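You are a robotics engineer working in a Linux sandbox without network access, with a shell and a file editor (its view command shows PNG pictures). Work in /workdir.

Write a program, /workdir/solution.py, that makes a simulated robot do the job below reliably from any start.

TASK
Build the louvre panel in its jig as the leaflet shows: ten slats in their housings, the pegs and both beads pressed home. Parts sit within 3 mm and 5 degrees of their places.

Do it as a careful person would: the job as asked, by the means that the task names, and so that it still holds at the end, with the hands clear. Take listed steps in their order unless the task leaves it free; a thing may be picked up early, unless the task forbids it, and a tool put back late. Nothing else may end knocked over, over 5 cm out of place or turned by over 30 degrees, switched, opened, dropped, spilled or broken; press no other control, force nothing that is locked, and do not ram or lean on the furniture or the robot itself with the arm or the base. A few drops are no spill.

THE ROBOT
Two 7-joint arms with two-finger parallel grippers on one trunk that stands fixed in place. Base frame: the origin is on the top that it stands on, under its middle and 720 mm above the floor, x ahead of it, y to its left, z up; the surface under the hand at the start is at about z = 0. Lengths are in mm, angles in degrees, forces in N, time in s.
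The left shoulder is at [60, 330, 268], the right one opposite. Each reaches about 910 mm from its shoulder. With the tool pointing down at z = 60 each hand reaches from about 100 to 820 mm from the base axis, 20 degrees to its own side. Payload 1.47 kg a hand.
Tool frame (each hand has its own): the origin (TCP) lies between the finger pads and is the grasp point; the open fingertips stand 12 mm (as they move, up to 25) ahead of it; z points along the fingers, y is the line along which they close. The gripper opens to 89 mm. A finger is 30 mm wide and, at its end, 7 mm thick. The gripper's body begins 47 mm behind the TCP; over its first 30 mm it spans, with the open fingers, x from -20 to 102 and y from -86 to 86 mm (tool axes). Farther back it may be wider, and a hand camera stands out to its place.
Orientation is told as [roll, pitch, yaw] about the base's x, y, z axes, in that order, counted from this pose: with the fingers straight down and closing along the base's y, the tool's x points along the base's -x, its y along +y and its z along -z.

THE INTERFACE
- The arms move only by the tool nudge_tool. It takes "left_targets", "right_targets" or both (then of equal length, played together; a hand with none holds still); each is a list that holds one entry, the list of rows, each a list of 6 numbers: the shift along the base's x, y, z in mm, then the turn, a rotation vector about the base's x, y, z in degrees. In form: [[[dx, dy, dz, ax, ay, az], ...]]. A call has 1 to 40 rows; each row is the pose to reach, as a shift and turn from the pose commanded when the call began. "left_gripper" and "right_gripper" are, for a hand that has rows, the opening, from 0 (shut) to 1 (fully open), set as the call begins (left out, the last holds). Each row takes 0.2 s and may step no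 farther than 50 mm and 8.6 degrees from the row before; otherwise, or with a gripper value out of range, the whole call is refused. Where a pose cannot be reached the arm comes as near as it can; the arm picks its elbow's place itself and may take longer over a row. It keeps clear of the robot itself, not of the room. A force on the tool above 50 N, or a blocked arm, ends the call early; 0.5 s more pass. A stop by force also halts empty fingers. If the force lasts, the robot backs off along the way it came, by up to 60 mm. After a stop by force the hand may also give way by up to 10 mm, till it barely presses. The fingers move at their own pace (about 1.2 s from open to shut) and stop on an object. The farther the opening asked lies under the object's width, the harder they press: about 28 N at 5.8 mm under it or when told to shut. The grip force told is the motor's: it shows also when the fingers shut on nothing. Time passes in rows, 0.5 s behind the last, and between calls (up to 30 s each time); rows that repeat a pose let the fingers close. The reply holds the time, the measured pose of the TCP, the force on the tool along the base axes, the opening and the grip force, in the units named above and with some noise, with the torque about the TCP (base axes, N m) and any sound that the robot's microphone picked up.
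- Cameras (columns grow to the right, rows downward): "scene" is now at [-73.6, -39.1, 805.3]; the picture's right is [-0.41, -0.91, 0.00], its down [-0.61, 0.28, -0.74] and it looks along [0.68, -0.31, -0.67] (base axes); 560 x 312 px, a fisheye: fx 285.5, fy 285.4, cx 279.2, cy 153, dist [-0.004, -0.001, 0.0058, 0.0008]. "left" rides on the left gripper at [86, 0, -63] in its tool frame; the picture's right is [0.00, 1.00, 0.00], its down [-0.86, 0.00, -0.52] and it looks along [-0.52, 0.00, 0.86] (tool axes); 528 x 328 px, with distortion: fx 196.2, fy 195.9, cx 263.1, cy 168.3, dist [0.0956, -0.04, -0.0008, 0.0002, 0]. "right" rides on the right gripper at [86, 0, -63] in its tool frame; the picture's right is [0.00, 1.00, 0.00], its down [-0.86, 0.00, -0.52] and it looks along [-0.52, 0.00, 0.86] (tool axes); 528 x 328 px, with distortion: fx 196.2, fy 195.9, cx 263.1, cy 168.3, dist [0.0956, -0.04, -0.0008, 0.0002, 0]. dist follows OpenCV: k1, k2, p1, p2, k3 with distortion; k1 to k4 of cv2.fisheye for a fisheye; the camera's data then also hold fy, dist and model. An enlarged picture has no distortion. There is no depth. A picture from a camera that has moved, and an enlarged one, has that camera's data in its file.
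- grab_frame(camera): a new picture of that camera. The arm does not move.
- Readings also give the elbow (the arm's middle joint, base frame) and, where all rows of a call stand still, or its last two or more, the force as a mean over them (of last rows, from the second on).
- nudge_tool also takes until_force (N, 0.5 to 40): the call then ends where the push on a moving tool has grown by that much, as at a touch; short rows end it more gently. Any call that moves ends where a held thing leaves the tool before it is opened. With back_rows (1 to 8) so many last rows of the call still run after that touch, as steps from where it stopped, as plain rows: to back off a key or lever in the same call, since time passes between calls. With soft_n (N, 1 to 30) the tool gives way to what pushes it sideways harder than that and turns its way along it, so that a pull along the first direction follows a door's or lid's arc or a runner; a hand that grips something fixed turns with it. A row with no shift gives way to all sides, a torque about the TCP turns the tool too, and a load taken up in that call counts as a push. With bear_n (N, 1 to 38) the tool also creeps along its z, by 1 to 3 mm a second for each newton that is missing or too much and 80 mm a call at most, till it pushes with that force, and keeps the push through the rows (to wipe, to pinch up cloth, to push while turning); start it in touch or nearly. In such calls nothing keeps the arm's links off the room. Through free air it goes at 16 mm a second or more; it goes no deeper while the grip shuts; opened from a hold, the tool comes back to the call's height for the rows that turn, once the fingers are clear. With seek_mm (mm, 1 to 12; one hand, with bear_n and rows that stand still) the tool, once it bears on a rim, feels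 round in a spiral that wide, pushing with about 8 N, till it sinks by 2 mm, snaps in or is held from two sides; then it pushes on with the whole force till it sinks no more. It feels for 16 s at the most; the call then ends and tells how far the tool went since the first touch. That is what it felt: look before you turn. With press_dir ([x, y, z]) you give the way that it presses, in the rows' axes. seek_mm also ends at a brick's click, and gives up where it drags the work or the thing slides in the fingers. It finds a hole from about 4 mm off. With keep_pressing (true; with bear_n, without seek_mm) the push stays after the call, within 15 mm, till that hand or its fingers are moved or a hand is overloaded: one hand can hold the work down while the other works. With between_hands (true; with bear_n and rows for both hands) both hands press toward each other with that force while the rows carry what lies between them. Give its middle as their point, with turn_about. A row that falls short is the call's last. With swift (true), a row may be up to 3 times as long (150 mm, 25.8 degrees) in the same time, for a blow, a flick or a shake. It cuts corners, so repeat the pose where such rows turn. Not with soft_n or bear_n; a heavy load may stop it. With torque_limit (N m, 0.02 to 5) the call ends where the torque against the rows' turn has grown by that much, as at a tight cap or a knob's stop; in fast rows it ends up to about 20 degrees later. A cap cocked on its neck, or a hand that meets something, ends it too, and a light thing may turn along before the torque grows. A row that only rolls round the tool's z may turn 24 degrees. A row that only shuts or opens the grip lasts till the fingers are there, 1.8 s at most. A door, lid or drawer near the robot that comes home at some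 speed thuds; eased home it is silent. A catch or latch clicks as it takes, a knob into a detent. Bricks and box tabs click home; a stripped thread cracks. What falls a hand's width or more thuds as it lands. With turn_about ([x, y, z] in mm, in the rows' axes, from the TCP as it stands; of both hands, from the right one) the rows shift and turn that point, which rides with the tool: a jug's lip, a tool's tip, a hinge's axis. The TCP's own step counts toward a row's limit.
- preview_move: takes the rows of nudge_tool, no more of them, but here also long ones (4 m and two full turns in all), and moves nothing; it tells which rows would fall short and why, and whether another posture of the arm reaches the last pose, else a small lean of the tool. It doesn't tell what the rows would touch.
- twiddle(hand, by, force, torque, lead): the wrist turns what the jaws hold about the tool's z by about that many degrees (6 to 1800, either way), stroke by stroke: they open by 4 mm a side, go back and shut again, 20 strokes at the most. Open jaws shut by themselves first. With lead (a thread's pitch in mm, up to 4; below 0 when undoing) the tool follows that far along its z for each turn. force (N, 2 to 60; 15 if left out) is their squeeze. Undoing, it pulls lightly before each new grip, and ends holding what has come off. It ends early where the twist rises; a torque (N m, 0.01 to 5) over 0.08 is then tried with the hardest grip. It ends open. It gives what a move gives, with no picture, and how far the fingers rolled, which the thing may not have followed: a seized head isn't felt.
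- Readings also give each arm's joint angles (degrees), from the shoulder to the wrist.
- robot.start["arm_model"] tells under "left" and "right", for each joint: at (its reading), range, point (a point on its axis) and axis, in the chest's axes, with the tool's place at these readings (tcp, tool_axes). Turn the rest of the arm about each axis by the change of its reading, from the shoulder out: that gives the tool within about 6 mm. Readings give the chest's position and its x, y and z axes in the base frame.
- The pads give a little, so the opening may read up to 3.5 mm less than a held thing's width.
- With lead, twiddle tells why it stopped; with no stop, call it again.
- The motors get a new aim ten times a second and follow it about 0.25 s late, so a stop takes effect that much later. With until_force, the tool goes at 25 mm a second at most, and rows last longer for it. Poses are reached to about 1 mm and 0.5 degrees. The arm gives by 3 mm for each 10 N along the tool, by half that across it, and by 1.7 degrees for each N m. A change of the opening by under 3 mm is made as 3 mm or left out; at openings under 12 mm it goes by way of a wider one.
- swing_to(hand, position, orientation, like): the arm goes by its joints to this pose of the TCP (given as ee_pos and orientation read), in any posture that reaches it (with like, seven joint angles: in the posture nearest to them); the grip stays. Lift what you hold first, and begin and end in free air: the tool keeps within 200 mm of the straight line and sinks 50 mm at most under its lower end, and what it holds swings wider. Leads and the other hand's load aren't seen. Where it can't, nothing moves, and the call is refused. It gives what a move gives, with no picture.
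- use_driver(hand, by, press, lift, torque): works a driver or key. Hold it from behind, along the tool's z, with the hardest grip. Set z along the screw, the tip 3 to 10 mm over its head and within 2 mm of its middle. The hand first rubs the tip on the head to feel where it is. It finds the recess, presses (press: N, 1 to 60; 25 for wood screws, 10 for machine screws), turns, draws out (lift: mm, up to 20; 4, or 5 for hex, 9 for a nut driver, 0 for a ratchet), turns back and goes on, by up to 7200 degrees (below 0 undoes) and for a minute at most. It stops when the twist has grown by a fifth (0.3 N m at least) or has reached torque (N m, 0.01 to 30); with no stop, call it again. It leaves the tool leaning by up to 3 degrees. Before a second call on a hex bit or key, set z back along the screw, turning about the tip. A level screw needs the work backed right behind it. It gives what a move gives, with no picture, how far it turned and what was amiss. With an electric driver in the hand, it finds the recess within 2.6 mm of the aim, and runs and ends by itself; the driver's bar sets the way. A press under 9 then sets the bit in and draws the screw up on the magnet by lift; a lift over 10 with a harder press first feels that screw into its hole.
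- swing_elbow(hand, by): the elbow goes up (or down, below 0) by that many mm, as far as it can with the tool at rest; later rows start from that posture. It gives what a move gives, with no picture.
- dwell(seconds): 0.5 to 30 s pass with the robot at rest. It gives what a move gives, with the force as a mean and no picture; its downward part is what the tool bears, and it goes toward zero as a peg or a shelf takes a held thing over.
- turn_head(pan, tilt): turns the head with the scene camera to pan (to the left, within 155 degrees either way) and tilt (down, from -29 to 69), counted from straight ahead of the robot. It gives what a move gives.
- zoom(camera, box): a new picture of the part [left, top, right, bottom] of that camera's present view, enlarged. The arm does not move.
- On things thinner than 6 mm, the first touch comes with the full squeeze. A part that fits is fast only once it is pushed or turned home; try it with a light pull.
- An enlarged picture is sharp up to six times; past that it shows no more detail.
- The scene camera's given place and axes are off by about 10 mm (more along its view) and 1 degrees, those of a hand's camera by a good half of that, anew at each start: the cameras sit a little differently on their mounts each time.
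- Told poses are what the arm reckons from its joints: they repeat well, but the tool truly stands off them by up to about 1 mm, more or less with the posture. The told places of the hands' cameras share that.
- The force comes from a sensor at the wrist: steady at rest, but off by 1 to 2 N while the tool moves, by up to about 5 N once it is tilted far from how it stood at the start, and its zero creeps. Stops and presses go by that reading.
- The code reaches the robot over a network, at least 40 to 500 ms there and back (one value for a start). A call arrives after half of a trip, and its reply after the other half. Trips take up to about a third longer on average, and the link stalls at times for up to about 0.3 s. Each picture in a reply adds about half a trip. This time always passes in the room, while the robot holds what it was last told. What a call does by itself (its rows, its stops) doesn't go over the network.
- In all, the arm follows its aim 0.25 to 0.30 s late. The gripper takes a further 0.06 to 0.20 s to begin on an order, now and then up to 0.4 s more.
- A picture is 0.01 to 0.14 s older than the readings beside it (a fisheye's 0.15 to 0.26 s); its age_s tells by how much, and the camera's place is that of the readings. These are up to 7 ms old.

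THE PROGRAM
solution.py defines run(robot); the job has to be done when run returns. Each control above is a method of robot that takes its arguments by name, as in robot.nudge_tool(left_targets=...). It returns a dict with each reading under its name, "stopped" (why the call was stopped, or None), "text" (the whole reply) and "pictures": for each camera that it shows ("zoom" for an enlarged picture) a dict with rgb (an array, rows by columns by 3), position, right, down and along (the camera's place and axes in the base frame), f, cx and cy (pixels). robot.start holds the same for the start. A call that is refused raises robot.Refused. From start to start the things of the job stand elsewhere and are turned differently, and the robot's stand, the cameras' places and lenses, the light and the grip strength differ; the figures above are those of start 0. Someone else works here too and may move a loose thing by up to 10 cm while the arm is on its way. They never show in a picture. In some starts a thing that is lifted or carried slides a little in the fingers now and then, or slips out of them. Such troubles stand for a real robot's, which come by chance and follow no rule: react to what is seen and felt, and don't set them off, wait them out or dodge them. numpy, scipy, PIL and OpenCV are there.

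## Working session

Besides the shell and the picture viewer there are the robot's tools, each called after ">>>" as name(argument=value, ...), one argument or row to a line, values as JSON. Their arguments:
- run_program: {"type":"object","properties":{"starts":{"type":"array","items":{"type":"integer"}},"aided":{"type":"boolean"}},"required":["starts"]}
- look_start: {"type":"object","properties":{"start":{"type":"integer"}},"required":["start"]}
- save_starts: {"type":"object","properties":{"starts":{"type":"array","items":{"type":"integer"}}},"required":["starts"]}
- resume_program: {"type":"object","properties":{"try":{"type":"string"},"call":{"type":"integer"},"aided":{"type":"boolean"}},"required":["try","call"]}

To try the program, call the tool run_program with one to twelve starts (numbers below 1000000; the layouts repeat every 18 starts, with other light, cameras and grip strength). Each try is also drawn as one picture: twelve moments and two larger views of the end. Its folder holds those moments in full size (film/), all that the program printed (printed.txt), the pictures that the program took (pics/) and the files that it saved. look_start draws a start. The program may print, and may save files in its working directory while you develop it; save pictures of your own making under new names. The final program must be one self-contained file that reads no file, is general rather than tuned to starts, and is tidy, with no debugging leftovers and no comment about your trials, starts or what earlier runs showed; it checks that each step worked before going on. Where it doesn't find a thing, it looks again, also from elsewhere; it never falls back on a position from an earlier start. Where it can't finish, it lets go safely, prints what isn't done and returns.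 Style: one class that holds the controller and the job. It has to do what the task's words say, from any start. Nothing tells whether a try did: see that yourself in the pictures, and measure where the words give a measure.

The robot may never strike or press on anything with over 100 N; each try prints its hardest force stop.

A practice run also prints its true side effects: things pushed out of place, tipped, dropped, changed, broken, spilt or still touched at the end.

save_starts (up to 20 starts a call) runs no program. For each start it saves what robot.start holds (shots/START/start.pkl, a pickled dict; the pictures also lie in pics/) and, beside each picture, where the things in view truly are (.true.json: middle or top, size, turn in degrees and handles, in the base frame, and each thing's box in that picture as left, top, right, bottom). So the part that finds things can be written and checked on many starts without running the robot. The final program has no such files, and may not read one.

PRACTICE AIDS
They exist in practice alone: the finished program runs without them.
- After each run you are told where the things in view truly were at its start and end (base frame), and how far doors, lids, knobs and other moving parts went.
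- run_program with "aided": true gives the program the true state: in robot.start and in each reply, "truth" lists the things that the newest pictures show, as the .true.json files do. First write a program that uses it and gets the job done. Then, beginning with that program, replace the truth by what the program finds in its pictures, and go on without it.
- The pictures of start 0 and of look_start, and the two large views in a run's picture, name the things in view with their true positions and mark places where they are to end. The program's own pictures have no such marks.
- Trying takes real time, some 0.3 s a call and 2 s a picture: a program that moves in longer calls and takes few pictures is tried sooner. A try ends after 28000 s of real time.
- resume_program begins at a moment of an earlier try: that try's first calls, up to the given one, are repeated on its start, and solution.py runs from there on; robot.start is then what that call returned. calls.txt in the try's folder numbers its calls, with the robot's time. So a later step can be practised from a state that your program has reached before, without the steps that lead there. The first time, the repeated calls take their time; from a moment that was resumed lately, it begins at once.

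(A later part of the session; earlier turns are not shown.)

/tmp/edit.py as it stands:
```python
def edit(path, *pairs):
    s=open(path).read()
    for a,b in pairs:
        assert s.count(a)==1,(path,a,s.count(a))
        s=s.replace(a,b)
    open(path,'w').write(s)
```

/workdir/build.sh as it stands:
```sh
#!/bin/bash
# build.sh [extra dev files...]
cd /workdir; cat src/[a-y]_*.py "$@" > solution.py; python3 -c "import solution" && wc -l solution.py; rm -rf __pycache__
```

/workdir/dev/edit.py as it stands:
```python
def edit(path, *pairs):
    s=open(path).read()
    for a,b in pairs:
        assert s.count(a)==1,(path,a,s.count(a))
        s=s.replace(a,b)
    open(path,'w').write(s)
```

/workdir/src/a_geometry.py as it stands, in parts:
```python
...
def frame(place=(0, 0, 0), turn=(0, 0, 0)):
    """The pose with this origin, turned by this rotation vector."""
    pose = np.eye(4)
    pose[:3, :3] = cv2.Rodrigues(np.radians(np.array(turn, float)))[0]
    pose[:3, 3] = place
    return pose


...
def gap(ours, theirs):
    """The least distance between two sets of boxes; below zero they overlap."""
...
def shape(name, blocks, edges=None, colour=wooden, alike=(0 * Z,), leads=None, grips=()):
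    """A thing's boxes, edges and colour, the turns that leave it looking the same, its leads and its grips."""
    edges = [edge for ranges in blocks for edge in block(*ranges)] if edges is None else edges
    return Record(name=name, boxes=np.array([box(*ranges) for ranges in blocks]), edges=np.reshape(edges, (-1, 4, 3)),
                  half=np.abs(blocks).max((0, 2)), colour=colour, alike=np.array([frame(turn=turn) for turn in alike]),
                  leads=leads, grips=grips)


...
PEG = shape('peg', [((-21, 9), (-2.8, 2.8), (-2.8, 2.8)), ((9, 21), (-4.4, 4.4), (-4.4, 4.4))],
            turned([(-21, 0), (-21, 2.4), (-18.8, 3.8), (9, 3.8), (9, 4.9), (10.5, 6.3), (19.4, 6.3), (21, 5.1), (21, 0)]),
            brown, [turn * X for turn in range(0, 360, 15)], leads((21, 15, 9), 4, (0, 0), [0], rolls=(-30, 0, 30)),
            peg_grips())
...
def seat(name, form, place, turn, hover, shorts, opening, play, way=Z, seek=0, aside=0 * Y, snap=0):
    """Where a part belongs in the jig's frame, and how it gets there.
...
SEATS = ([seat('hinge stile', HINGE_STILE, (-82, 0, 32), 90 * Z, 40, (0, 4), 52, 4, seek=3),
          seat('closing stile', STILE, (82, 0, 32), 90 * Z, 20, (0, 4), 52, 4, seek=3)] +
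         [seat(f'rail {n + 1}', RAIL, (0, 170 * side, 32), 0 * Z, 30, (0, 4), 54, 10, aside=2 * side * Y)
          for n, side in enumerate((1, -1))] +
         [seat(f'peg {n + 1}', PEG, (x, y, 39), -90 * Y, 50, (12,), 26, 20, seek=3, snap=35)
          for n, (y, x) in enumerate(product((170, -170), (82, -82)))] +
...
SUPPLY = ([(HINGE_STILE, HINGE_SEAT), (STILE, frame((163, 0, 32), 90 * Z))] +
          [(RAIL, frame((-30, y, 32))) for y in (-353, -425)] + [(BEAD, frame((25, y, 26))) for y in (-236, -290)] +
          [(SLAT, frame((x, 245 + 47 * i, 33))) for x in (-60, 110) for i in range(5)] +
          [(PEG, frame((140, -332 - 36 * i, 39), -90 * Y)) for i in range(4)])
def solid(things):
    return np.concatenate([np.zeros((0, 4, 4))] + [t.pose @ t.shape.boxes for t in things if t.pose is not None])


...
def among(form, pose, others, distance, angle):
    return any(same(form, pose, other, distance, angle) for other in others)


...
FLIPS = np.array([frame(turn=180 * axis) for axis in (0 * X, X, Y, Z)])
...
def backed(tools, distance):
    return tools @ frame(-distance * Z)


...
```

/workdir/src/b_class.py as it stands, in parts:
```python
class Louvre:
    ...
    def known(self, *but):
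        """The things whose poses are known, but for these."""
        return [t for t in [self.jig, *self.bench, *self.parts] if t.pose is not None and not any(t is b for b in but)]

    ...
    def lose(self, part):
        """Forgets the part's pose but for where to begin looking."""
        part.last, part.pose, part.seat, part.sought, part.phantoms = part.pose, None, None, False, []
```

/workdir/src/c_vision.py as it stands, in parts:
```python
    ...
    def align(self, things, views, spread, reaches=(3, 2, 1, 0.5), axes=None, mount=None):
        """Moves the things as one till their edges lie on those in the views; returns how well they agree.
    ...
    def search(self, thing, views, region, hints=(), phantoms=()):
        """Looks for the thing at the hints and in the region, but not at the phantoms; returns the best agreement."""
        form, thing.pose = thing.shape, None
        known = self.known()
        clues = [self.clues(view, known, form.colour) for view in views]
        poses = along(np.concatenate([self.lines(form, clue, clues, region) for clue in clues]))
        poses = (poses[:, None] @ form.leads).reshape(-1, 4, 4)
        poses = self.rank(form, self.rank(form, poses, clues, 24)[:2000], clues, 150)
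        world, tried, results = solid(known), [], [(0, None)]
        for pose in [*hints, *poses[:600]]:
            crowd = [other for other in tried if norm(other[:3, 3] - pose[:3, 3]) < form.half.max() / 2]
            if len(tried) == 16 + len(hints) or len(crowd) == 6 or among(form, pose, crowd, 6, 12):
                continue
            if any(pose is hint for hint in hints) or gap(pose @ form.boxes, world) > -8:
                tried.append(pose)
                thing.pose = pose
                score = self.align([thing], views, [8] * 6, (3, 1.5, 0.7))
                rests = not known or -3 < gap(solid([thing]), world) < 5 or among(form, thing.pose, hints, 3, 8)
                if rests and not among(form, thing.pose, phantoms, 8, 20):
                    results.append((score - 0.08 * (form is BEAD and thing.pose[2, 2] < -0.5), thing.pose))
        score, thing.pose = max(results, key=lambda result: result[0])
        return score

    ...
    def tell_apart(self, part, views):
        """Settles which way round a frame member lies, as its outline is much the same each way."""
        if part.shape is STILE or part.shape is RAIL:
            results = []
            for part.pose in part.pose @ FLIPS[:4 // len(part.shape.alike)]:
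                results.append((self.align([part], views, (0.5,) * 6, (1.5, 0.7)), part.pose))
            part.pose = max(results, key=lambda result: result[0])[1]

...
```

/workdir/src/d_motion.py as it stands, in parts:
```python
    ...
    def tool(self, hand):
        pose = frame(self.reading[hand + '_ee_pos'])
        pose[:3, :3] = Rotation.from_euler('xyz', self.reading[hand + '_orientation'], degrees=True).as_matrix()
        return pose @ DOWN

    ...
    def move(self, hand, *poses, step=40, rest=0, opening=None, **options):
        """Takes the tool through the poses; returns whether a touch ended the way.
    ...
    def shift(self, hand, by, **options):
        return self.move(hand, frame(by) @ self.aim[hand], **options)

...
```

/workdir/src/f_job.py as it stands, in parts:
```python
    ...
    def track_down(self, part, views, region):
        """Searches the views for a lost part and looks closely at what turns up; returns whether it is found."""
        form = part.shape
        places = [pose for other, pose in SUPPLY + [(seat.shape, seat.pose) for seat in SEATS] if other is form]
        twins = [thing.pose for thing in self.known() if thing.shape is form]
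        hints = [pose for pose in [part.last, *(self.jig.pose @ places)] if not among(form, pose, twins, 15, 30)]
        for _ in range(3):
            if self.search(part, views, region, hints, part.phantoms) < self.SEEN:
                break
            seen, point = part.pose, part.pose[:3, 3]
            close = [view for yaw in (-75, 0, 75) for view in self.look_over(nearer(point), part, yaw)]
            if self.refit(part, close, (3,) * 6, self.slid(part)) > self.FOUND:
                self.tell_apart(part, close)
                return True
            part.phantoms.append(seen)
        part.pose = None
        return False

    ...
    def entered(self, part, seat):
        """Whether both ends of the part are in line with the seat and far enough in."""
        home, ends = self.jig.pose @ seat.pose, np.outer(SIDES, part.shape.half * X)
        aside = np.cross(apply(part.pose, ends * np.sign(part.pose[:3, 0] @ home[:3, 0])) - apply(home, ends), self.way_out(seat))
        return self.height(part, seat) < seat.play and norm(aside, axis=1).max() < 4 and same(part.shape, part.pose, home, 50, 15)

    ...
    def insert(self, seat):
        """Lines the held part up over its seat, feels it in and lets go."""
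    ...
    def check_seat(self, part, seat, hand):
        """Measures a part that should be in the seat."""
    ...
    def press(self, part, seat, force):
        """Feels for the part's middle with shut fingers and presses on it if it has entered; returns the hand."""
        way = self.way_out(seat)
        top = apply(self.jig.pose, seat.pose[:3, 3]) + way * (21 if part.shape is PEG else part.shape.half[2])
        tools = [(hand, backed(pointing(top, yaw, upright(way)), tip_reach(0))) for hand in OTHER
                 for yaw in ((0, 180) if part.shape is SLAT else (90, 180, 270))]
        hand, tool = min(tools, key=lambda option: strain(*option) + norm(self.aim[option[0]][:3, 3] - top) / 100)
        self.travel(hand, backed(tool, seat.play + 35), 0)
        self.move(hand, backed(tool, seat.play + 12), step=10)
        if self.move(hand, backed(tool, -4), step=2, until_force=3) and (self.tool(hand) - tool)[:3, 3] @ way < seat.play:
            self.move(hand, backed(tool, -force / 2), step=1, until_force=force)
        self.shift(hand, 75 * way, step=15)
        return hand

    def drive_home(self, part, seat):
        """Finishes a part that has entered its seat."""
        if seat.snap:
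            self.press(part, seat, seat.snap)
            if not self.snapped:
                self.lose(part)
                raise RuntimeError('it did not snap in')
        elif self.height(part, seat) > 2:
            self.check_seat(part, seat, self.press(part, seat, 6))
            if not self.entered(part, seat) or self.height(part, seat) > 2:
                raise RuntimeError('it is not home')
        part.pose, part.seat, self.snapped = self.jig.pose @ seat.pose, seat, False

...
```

```bash
cd /workdir && grep -n -A60 '> fill rail 1' runs/030_start26/log.txt | cut -c1-220 | head -70
```

```text
32:> fill rail 1 t=146
33- > pick right grip [  0.    0.   21.7   0.    0.  180. ] w40 o58 of rail@[ 465.7 -480.    31.    -0.2   -0.1   -0.2] t=146
34-  refit 0.87 last 0.87 rail@[ 466.8 -480.6   31.2   -0.2    0.1   -0.2] err [-0.2 -0.6 -0.8] yaw 90.0 tilt 0 #75
35-  refit 0.88 last 0.84 rail@[ 466.8 -480.5   31.4   -0.2    0.3   -0.2] err [-0.2 -0.5 -0.6] yaw 90.0 tilt 0 #77
36-  . #79 r {'until_force': 4} [466.8, -480.3, 53.1] F [0.2, 0.0, -0.3] T [-0.01, 0.04, 0.01] w 58.3 J [16, 14, -35, 136, 14, 34, -30]  
37-  . #80 r  [466.8, -480.1, 53.2] F [0.2, 0.0, -0.3] T [0.01, 0.07, 0.02] w 39.7 J [16, 14, -35, 136, 14, 34, -30]  
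38-   refit 0.75 last 0.74 rail@[ 466.8 -480.7   82.3   -0.1    0.2   -0.2] err [-0.2 -0.7  0.3] yaw 90.0 tilt 0 #83
39-   held [   0.     0.7   21.8   -0.    -0.1 -179.7]
40- > insert rail 1 t=162
41-   refit 0.78 last 0.75 rail@[497.8  42.8  82.4  -0.1   0.1  -0.2] err [-0.2 -0.2 -0.6] yaw 90.0 tilt 0 #87
42-   held [   0.1    0.5   21.8   -0.    -0.1 -179.8]
43-  frame 0.79 [495.88, -127.98, -0.28]
44-   refit 0.75 last 0.71 rail@[496.6  42.3  62.    0.    0.1  -0.2] err [-0.4 -0.7 -1. ] yaw 90.0 tilt 0 #90
45-   held [   0.2    0.7   21.8    0.    -0.2 -179.8]
46-  frame 0.82 [496.11, -127.81, -0.22]
47-  . #92 r {'until_force': 5} [496.9, 45.2, 53.0] F [-0.2, -0.7, 1.1] T [0.07, 0.18, 0.05] w 39.7 J [49, 33, -9, 102, 7, 46, 36]  
48-  . #93 r {'until_force': 4} [497.0, 42.8, 53.5] F [0.3, -0.1, -1.5] T [0.06, 0.06, 0.02] w 39.7 J [49, 33, -9, 102, 7, 46, 36]  
49-   frame 0.69 [495.93, -127.53, -0.31]
50-   refit 0.63 last 0.63 rail@[496.6  42.4  31.2   0.6   0.3  -0.2] err [-0.4 -0.6 -0.8] yaw 90.0 tilt 0 #97
51-  height -1.2 False yaw 0
52- plan rail@[ 497.2   42.6   30.8 -179.3    0.5    0.4] 16.5s 
53-      right [ -20.    -0.   -21.7    0.  -180.     0. ] w40 
54-      left [ 20.    0.   21.7   0.    0.  180. ] w40
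55- > pick right grip [ -20.    -0.   -21.7    0.  -180.     0. ] w40 o58 of rail@[ 497.2   42.6   30.8 -179.3    0.5    0.4] t=187
56-  refit 0.78 last 0.78 rail@[ 497.3   42.2   30.8 -179.3    0.2    0.4] err [ 0.3 -0.8 -1.2] yaw 90.0 tilt 0 #99
57-  refit 0.83 last 0.82 rail@[ 497.2   42.2   30.7 -179.3    0.3    0.4] err [ 0.2 -0.8 -1.3] yaw 90.0 tilt 0 #101
58-  . #103 r {'until_force': 4} [477.4, 41.5, 52.5] F [-0.1, -0.4, -0.3] T [0.07, -0.01, 0.01] w 58.0 J [49, 30, -9, 107, 7, 43, 37]  
59-  . #104 r  [477.6, 42.0, 53.0] F [-0.2, -0.4, 0.0] T [0.03, 0.03, 0.02] w 39.7 J [49, 30, -8, 107, 7, 43, 37]  
60-   refit 0.54 last 0.44 rail@[ 496.7   41.6   79.8 -179.3    0.3    1.4] err [-0.3 -0.4 -1.2] yaw 90.0 tilt 0 #107
61-   held [-19.8  -0.1 -22.3   0.2 180.   -0. ]
62- plan rail@[ 496.9   41.7   79.9 -179.3    0.5    0.6] 0.3s 
63-      right [-19.8  -0.1 -22.3   0.2 180.   -0. ] w40 
64-      left [ 20.    0.   21.7   0.    0.  180. ] w40
65- > hand_over left grip [ 20.    0.   21.7   0.    0.  180. ] w40 o54 of rail@[ 496.9   41.7   79.9 -179.3    0.5    0.6] t=219
66-   refit 0.49 last 0.39 rail@[496.3  -0.4 180.1 -77.1  47.5  52.5] err [0.3 0.6 0.1] yaw 1.0 tilt 94 #110
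67-   held [ -19.9   -0.2  -22.3   -0.2 -180.     0. ]
68-  refit 0.52 last 0.52 rail@[496.6  -2.6 178.2 -76.5  46.3  53.2] err [ 0.6 -1.6 -1.8] yaw 1.0 tilt 94 #113
69-  . #115 l {'until_force': 4} [504.7, 20.6, 162.0] F [1.8, 0.1, -1.2] T [-0.19, -0.02, -0.26] w 53.9 J [10, 25, 0, 126, 98, 80, 4]  
70-  . #116 l  [504.5, 20.9, 162.2] F [1.9, 0.2, -0.8] T [-0.14, 0.0, -0.38] w 39.7 J [10, 25, 0, 126, 98, 80, 3]  
71-   refit 0.42 last 0.36 rail@[496.7  -1.1 178.2 -77.6  47.8  52.1] err [ 0.7 -0.1 -1.8] yaw 1.0 tilt 94 #121
72-   held [  20.    -0.2   21.7   -0.     0.  -179.8]
73- > insert rail 1 t=251
74-   refit 0.57 last 0.56 rail@[498.9  42.5  80.8   0.    0.5  -0.1] err [ 3.9 -0.5 -3.2] yaw -90.0 tilt 179 #125
75-   held [  20.2    0.3   21.7    0.    -0.1 -180. ]
76-  frame 0.77 [496.87, -128.77, -0.12]
77-   refit 0.59 last 0.59 rail@[499.8  41.1  62.5   0.   -0.5  -0.2] err [ 3.8  0.1 -3.5] yaw -90.0 tilt 179 #128
78-   held [  20.     0.4   21.7    0.    -0.1 -179.9]
79-  frame 0.79 [497.02, -128.36, -0.08]
80-  . #130 l {'until_force': 5} [517.3, 43.3, 84.1] F [0.2, 0.0, 0.0] T [-0.02, -0.02, 0.0] w 39.7 J [42, 24, -11, 111, 6, 45, 28] row 3 (left hand): TOUCH; the commanded pose now lies on the row's lin 
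81-  . #131 l {'until_force': 10} [517.5, 44.3, 83.5] F [-0.1, -0.2, 0.1] T [0.01, -0.06, 0.0] w 39.7 J [42, 24, -11, 111, 6, 45, 28]  
82-  . #133 l {'until_force': 5} [518.5, 44.2, 69.2] F [0.1, 0.0, 0.3] T [-0.01, -0.11, -0.01] w 39.7 J [41, 26, -10, 111, 7, 44, 27] row 11 (left hand): TOUCH; the commanded pose now lies on the row's li 
83-  . #134 l {'until_force': 10} [518.5, 44.4, 69.1] F [0.7, 1.0, 2.8] T [0.07, 0.28, -0.08] w 39.7 J [41, 26, -10, 111, 7, 44, 27]  
84-  . #136 l {'until_force': 5} [519.3, 44.5, 69.2] F [0.3, 0.0, 0.9] T [-0.02, 0.19, 0.0] w 39.7 J [41, 26, -10, 111, 7, 44, 28] row 10 (left hand): TOUCH; the commanded pose now lies on the row's li 
85-  . #137 l {'until_force': 10} [519.3, 44.4, 69.0] F [0.6, -0.2, 2.3] T [0.01, 0.21, -0.02] w 39.7 J [41, 26, -10, 111, 7, 44, 28]  
86-  . #139 l {'until_force': 5} [519.9, 43.9, 68.9] F [0.2, 0.0, 0.1] T [-0.02, 0.03, 0.0] w 39.7 J [41, 26, -10, 110, 6, 44, 27] row 10 (left hand): TOUCH; the commanded pose now lies on the row's li 
87-  . #140 l {'until_force': 10} [519.9, 43.9, 68.9] F [0.6, 0.0, 2.6] T [0.02, 0.31, 0.0] w 39.7 J [41, 26, -10, 111, 6, 44, 27]  
88-  . #142 l {'until_force': 5} [520.8, 44.0, 69.1] F [0.0, -0.2, -0.1] T [0.02, -0.11, -0.01] w 39.7 J [41, 26, -10, 110, 6, 44, 28] row 11 (left hand): TOUCH; the commanded pose now lies on the row's li 
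89-  . #143 l {'until_force': 10} [520.9, 43.9, 68.9] F [1.3, 0.1, 4.8] T [-0.01, 0.35, -0.02] w 39.7 J [41, 26, -10, 111, 6, 44, 28]  
90-  . #145 l {'until_force': 5} [521.7, 43.8, 68.8] F [-0.1, 0.3, 0.4] T [-0.02, -0.06, 0.02] w 39.7 J [41, 26, -10, 111, 6, 44, 28] row 12 (left hand): TOUCH; the commanded pose now lies on the row's li 
91-  . #146 l {'until_force': 10} [521.1, 43.7, 68.6] F [0.8, 0.5, 3.1] T [-0.16, -0.19, 0.01] w 39.7 J [41, 26, -10, 111, 6, 44, 28]  
92-  . #148 l {'until_force': 5} [521.4, 43.9, 68.8] F [0.0, 0.0, 0.3] T [-0.03, -0.09, -0.01] w 39.7 J [41, 26, -10, 111, 6, 44, 28] row 11 (left hand): TOUCH; the commanded pose now lies on the row's li 
--
208:> fill rail 1 t=605
209-> fill rail 2 t=605
210-> fill peg 1 t=605
211- > pick right grip [36.1 -0.   0.  69.3 69.3 69.3] w13 o31 of peg@[ 635.8 -459.6   38.9   72.3  -67.2   72.3] t=605
212-  refit 0.77 last 0.69 peg@[ 636.6 -459.4   38.9   72.3  -67.2   72.4] err [-0.4 71.6 -0.1] yaw 90.0 tilt 0 #304
213-  refit 0.79 last 0.64 peg@[ 636.7 -459.4   38.9   72.2  -67.3   72.4] err [-0.3 71.6 -0.1] yaw 90.0 tilt 0 #307
214-  . #309 r {'until_force': 4} [636.5, -459.2, 74.8] F [0.1, -0.4, -0.4] T [0.05, 0.01, 0.0] w 30.7 J [16, 39, -35, 97, 27, 53, -33]  
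215-  . #310 r  [636.5, -459.3, 74.9] F [0.1, -0.4, -0.4] T [0.07, 0.01, 0.01] w 12.7 J [16, 39, -35, 97, 27, 53, -33]  
```

```bash
cd /workdir && sed -n 101,175p runs/030_start20/log.txt | cut -c1-200
```

```text
 > find peg@None t=320
  search 0.65 peg@[579.6  43.3  49.8  -0.8 -89.1  -0.3] err [-0.4  0.3 -0.2] yaw 112.0 tilt 1 1.2s
  refit 0.69 last 0.60 peg@[579.4  43.2  49.9  -1.8 -89.    0.1] err [-57.6 574.2  10.9] yaw 90.0 tilt 0 #172
 > press peg@[579.4  43.2  49.9  -1.8 -89.    0.1] peg 1 35 t=354
  . #173 l  [579.6, 42.6, 138.9] F [0.0, 0.1, -0.1] T [-0.02, -0.01, -0.01] w 0.0 J [42, 29, -16, 93, 9, 58, 23]  
  . #175 l {'until_force': 3} [580.0, 42.3, 95.7] F [-0.1, -0.3, 0.5] T [0.0, 0.0, 0.0] w 0.0 J [41, 33, -15, 96, 10, 53, 23] row 12 (left hand): TOUCH; the commanded pose now lies on the row's li 
  . #176 l {'until_force': 35} [581.4, 41.9, 89.4] F [-0.4, 0.3, 0.6] T [0.01, 0.0, -0.01] w 0.0 J [41, 33, -14, 95, 10, 52, 23] row 29 (left hand): TOUCH; the commanded pose now lies on the row's li 
 > find peg@None t=373
  search 0.36 peg@[570.9  31.   61.7  -9.8  11.5  52.7] err [ -9.1 -12.   17.7] yaw 113.0 tilt 1 1.3s
  refit 0.41 last 0.36 peg@[570.9  30.4  60.2  -7.2   5.2  52.9] err [-66.1 561.4  21.2] yaw 90.0 tilt 0 #192
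  search 0.32 peg@[574.2  32.2  68.3   6.9  49.3  46.7] err [-62.8 563.2  29.3] yaw 90.0 tilt 0 1.1s
  > take_stock t=403
   search 0.32 peg@[572.9  54.8  66.3  17.1  27.5 -58.7] err [-64.1 585.8  27.3] yaw 90.0 tilt 0 2.5s
  stock missing ['peg'] 3.3s
  search 0.26 peg@[ 458.3 -249.5   36.5  -29.5   -4.5   -0.8] err [-178.7  281.5   -2.5] yaw 90.0 tilt 0 1.2s
  search 0.29 peg@[583.7  55.5  69.7  13.6  50.1 -92.1] err [-53.3 586.5  30.7] yaw 90.0 tilt 0 1.5s
  search 0.28 peg@[571.4  32.8  68.7 -15.6  31.7  49.5] err [-65.6 563.8  29.7] yaw 90.0 tilt 0 1.4s
  search 0.00 peg@None  1.3s
  search 0.07 peg@[ 418.  -296.4   41.     3.6  -95.1   -3.8] err [-219.   234.6    2. ] yaw 90.0 tilt 0 1.2s
  search 0.26 peg@[574.5  30.3  59.1 -25.8 -18.9  70.9] err [-62.5 561.3  20.1] yaw 90.0 tilt 0 0.9s
  search 0.41 peg@[ 574.4   32.9   64.4  -17.6  -20.9 -101.7] err [-62.6 563.9  25.4] yaw 90.0 tilt 0 1.1s
  refit 0.14 last 0.12 peg@[ 573.4   32.7   65.8  -19.5  -25.3 -110.4] err [-63.6 563.7  26.8] yaw 90.0 tilt 0 #275
  search 0.38 peg@[ 584.2   57.3   53.6  -16.2  -15.5 -102.7] err [-52.8 588.3  14.6] yaw 90.0 tilt 0 1.0s
  refit 0.35 last 0.25 peg@[ 583.    56.7   53.2  -15.5  -14.6 -102.3] err [-54.  587.7  14.2] yaw 90.0 tilt 0 #284
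  search 0.38 peg@[ 579.1   45.2   58.6  -17.9  -20.6 -101.3] err [-57.9 576.2  19.6] yaw 90.0 tilt 0 1.0s
  refit 0.33 last 0.29 peg@[ 583.7   52.5   56.5  -20.1  -24.4 -106.3] err [-53.3 583.5  17.5] yaw 90.0 tilt 0 #293
  search 0.05 peg@[417.5  43.6  39.5   1.6 -89.8  -1.4] err [-219.5  574.6    0.5] yaw 90.0 tilt 0 0.5s
  search 0.00 peg@None  1.2s
  search 0.54 peg@[ 620.5 -546.2   66.6   16.7  -49.4  108.1] err [-16.5 -15.2  27.6] yaw 90.0 tilt 0 1.1s
  refit 0.11 last 0.12 peg@[ 630.1 -554.6   69.9   15.1  -47.9  107.3] err [-6.9 12.4 30.9] yaw 90.0 tilt 0 #324
  search 0.39 peg@[ 687.9 -632.6   10.5    7.1   15.   -49.5] err [ 50.9 -65.6 -28.5] yaw 90.0 tilt 0 1.1s
  refit 0.03 last 0.03 peg@[ 692.4 -633.    13.     5.9   12.7  -45.5] err [ 55.4 -66.  -26. ] yaw 90.0 tilt 0 #333
  search 0.04 peg@[ 581.  -295.1   39.4   -1.1  -90.7    0.8] err [-56.  235.9   0.4] yaw 90.0 tilt 0 1.1s
  search 0.25 peg@[ 571.  -373.2   22.    30.3   -1.3  -11.3] err [-66.  157.8 -17. ] yaw 90.0 tilt 0 1.3s
  search 0.02 peg@[ 581.3 -298.    38.3    0.3  -89.7    0.1]  1.2s
 > pick right grip [36.1 -0.   0.  69.3 69.3 69.3] w13 o31 of peg@[ 637.5 -494.3   39.3   72.   -67.4   72. ] t=738
  refit 0.77 last 0.69 peg@[ 637.3 -494.8   39.3   72.   -67.5   72.1] err [ 0.3 36.2  0.3] yaw 90.0 tilt 0 #349
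  refit 0.76 last 0.60 peg@[ 637.5 -494.6   39.2   72.   -67.5   72.1] err [ 0.5 36.4  0.2] yaw 90.0 tilt 0 #352
  . #354 r {'until_force': 4} [637.3, -494.6, 75.5] F [-0.4, -0.7, -0.2] T [0.08, -0.06, 0.02] w 30.4 J [-13, 35, -3, 95, 2, 51, -21]  
  . #355 r  [637.3, -494.7, 75.3] F [-0.3, -0.9, 0.4] T [0.1, -0.04, 0.01] w 12.8 J [-13, 35, -3, 95, 2, 51, -21]  
   refit 0.51 last 0.46 peg@[ 637.4 -494.2   88.8   72.3  -67.6   71.6] err [ 0.4 36.8 49.8] yaw 90.0 tilt 0 #358
   held [36.3  0.2  0.5 69.3 69.7 69.4]
 > insert peg 1 t=756
   refit 0.61 last 0.52 peg@[580.1  42.4 108.7  -0.3 -89.9   0.3] err [-56.9 573.4  69.7] yaw 90.0 tilt 0 #362
   held [  36.1   -0.7    0.2 -109.8   29.6 -111. ]
  frame 0.62 [498.14, -127.32, 0.09]
   refit 0.61 last 0.51 peg@[580.1  42.9  89.3   0.3 -90.2  -0.1] err [0.1 0.9 0.3] yaw 116.0 tilt 0 #365
   held [  35.9   -0.8    0.4 -110.2   29.5 -110.5]
  frame 0.63 [498.21, -127.26, 0.09]
  . #367 r {'until_force': 5} [579.5, 42.6, 121.7] F [-0.4, -0.7, 0.9] T [0.16, -0.06, 0.01] w 12.8 J [27, 39, 12, 80, -9, 61, 11] row 6 (right hand): TOUCH; the commanded pose now lies on the row's l
  . #368 r {'bear_n': 10, 'seek_mm': 3} [580.6, 41.5, 117.2] F [-0.3, -0.4, 8.8] T [0.12, -0.06, 0.01] w 12.8 J [27, 39, 12, 81, -9, 60, 10]  ['the right tool went since the first touch: [-0.5, -1.0, 
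  !! insert it does not go in
 > lay_down t=793
  . #371 r {'until_force': 3} [638.0, -67.3, 70.2] F [-0.4, -0.5, 0.8] T [0.08, -0.11, 0.01] w 12.8 J [21, 42, 5, 84, -4, 55, 26] row 23 (right hand): TOUCH; the commanded pose now lies on the row's l
 > find peg@None t=806
  search 0.69 peg@[635.8 -66.9  36.4 -23.9 -87.4 -23.9] err [ -1.2 464.1  -2.6] yaw 90.0 tilt 0 1.3s
  refit 0.72 last 0.64 peg@[635.7 -66.8  36.1 -24.  -87.7 -24.1] err [ -1.3 464.2  -2.9] yaw 90.0 tilt 0 #388
 > pick right grip [36.1 -0.   0.  35.2 84.9 35.2] w13 o31 of peg@[635.7 -66.8  36.1 104.2 -37.7 104.3] t=834
  refit 0.68 last 0.63 peg@[635.5 -66.7  36.1 104.2 -37.7 104.3] err [0.5 0.3 0.1] yaw 81.0 tilt 0 #391
  refit 0.70 last 0.59 peg@[635.5 -66.7  36.2 104.3 -37.6 104.4] err [0.5 0.3 0.2] yaw 81.0 tilt 0 #394
  . #396 r {'until_force': 4} [635.4, -66.4, 72.1] F [-0.2, -1.4, 0.5] T [0.17, -0.02, 0.01] w 30.7 J [21, 41, 5, 84, -4, 55, 22]  
  . #397 r  [635.5, -66.3, 72.4] F [-0.3, -1.4, 0.6] T [0.19, -0.05, 0.01] w 12.8 J [21, 41, 5, 84, -4, 55, 22]  
   refit 0.39 last 0.37 peg@[635.9 -66.8  85.8 104.4 -37.4 104.4] err [ 0.9  0.2 -0.2] yaw 81.0 tilt 2 #400
   held [36.6  0.3 -0.3 35.  84.9 35.3]
 > insert peg 1 t=853
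   refit 0.56 last 0.43 peg@[580.1  42.8 109.6  -0.6 -89.9   0.1] err [ 0.1 -0.2 -0.4] yaw 106.0 tilt 2 #404
   held [  36.2   -0.2    0.3 -110.3   30.  -110.8]
  frame 0.62 [498.04, -127.37, 0.08]
   refit 0.63 last 0.59 peg@[580.1  42.7  88.7   0.  -90.   -0.2] err [ 1.1 -0.3 -0.3] yaw 106.0 tilt 1 #407
   held [  36.3   -0.6    0.4 -110.4   30.  -110.7]
  frame 0.63 [498.14, -127.16, 0.08]
  . #409 r {'until_force': 5} [580.2, 42.9, 120.2] F [0.0, -1.2, 1.1] T [0.18, -0.04, 0.01] w 12.8 J [27, 39, 12, 80, -8, 61, 10] row 6 (right hand): TOUCH; the commanded pose now lies on the row's li
  . #410 r {'bear_n': 10, 'seek_mm': 3} [579.7, 39.5, 116.7] F [-0.4, -1.5, 0.7] T [0.17, 0.02, 0.01] w 12.8 J [27, 39, 12, 81, -8, 60, 10] row 11 (right hand): it sank and bears again, or is held fro
  !! insert it does not go in
 > insert peg 1 t=880
```

```bash
cd /workdir && python3 - <<'E'
import sys; sys.path.insert(0,'dev')
from edit import edit
edit('src/f_job.py',
("""        places = [pose for other, pose in SUPPLY + [(seat.shape, seat.pose) for seat in SEATS] if other is form]
""","""        places = [pose for other, pose in SUPPLY if other is form]
        places += [frame(out * seat.way) @ seat.pose for seat in SEATS if seat.shape is form for out in {0, seat.shorts[0]}]
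"""),
('''presses on it if it has entered; returns the hand."""''','''presses on it if it has entered.

        Returns the hand and the height at which that ended.
        """'''),
("""            self.move(hand, backed(tool, -force / 2), step=1, until_force=force)
        self.shift(hand, 75 * way, step=15)
        return hand
""","""            self.move(hand, rest=20, bear_n=force, soft_n=2)
        height = (self.tool(hand) - tool)[:3, 3] @ way
        self.shift(hand, 75 * way, step=15)
        return hand, height
"""),
("""            self.press(part, seat, seat.snap)
            if not self.snapped:
                self.lose(part)
                raise RuntimeError('it did not snap in')
        elif self.height(part, seat) > 2:
            self.check_seat(part, seat, self.press(part, seat, 6))
""","""            height = self.press(part, seat, seat.snap)[1]
            if not (self.snapped or part.shape is PEG and -3 < height < 1):
                if not -3 < height < seat.play:
                    self.lose(part)
                raise RuntimeError('it did not snap in')
        elif self.height(part, seat) > 2:
            self.check_seat(part, seat, self.press(part, seat, 6)[0])
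"""))
edit('src/c_vision.py',
("""                rests = not known or -3 < gap(solid([thing]), world) < 5 or among(form, thing.pose, hints, 3, 8)
""","""                rests = not known or -3 < gap(solid([thing]), world) < 5 or among(form, thing.pose, hints, 7, 8)
"""),
("""            results = []
            for part.pose in part.pose @ FLIPS[:4 // len(part.shape.alike)]:
                results.append((self.align([part], views, (0.5,) * 6, (1.5, 0.7)), part.pose))
""","""            results, world = [], solid(self.known(part))
            for part.pose in part.pose @ FLIPS[:4 // len(part.shape.alike)]:
                blocked = gap(solid([part]), world) < -8
                results.append((self.align([part], views, (0.5,) * 6, (1.5, 0.7)) - blocked, part.pose))
"""))
E
grep -h "slipped out" runs/*/log.txt | grep '!!' | sort | uniq -c; for r in runs/*; do n=$(grep -h "slipped out" $r/log.txt 2>/dev/null| grep -c '!!'); [ "$n" != 0 ] && echo -n "$(basename $r):$n "; done; ./build.sh dev/z_log.py
```

```text
      1   !! insert the closing stile slipped out of the fingers
      1   !! insert the peg slipped out of the fingers
      1   !! insert the rail slipped out of the fingers
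      1   !! pick the rail slipped out of the fingers
      2   !! pick the slat slipped out of the fingers
022_start1:1 024_start1:1 029_start0:1 030_start27:3 1440 solution.py
```

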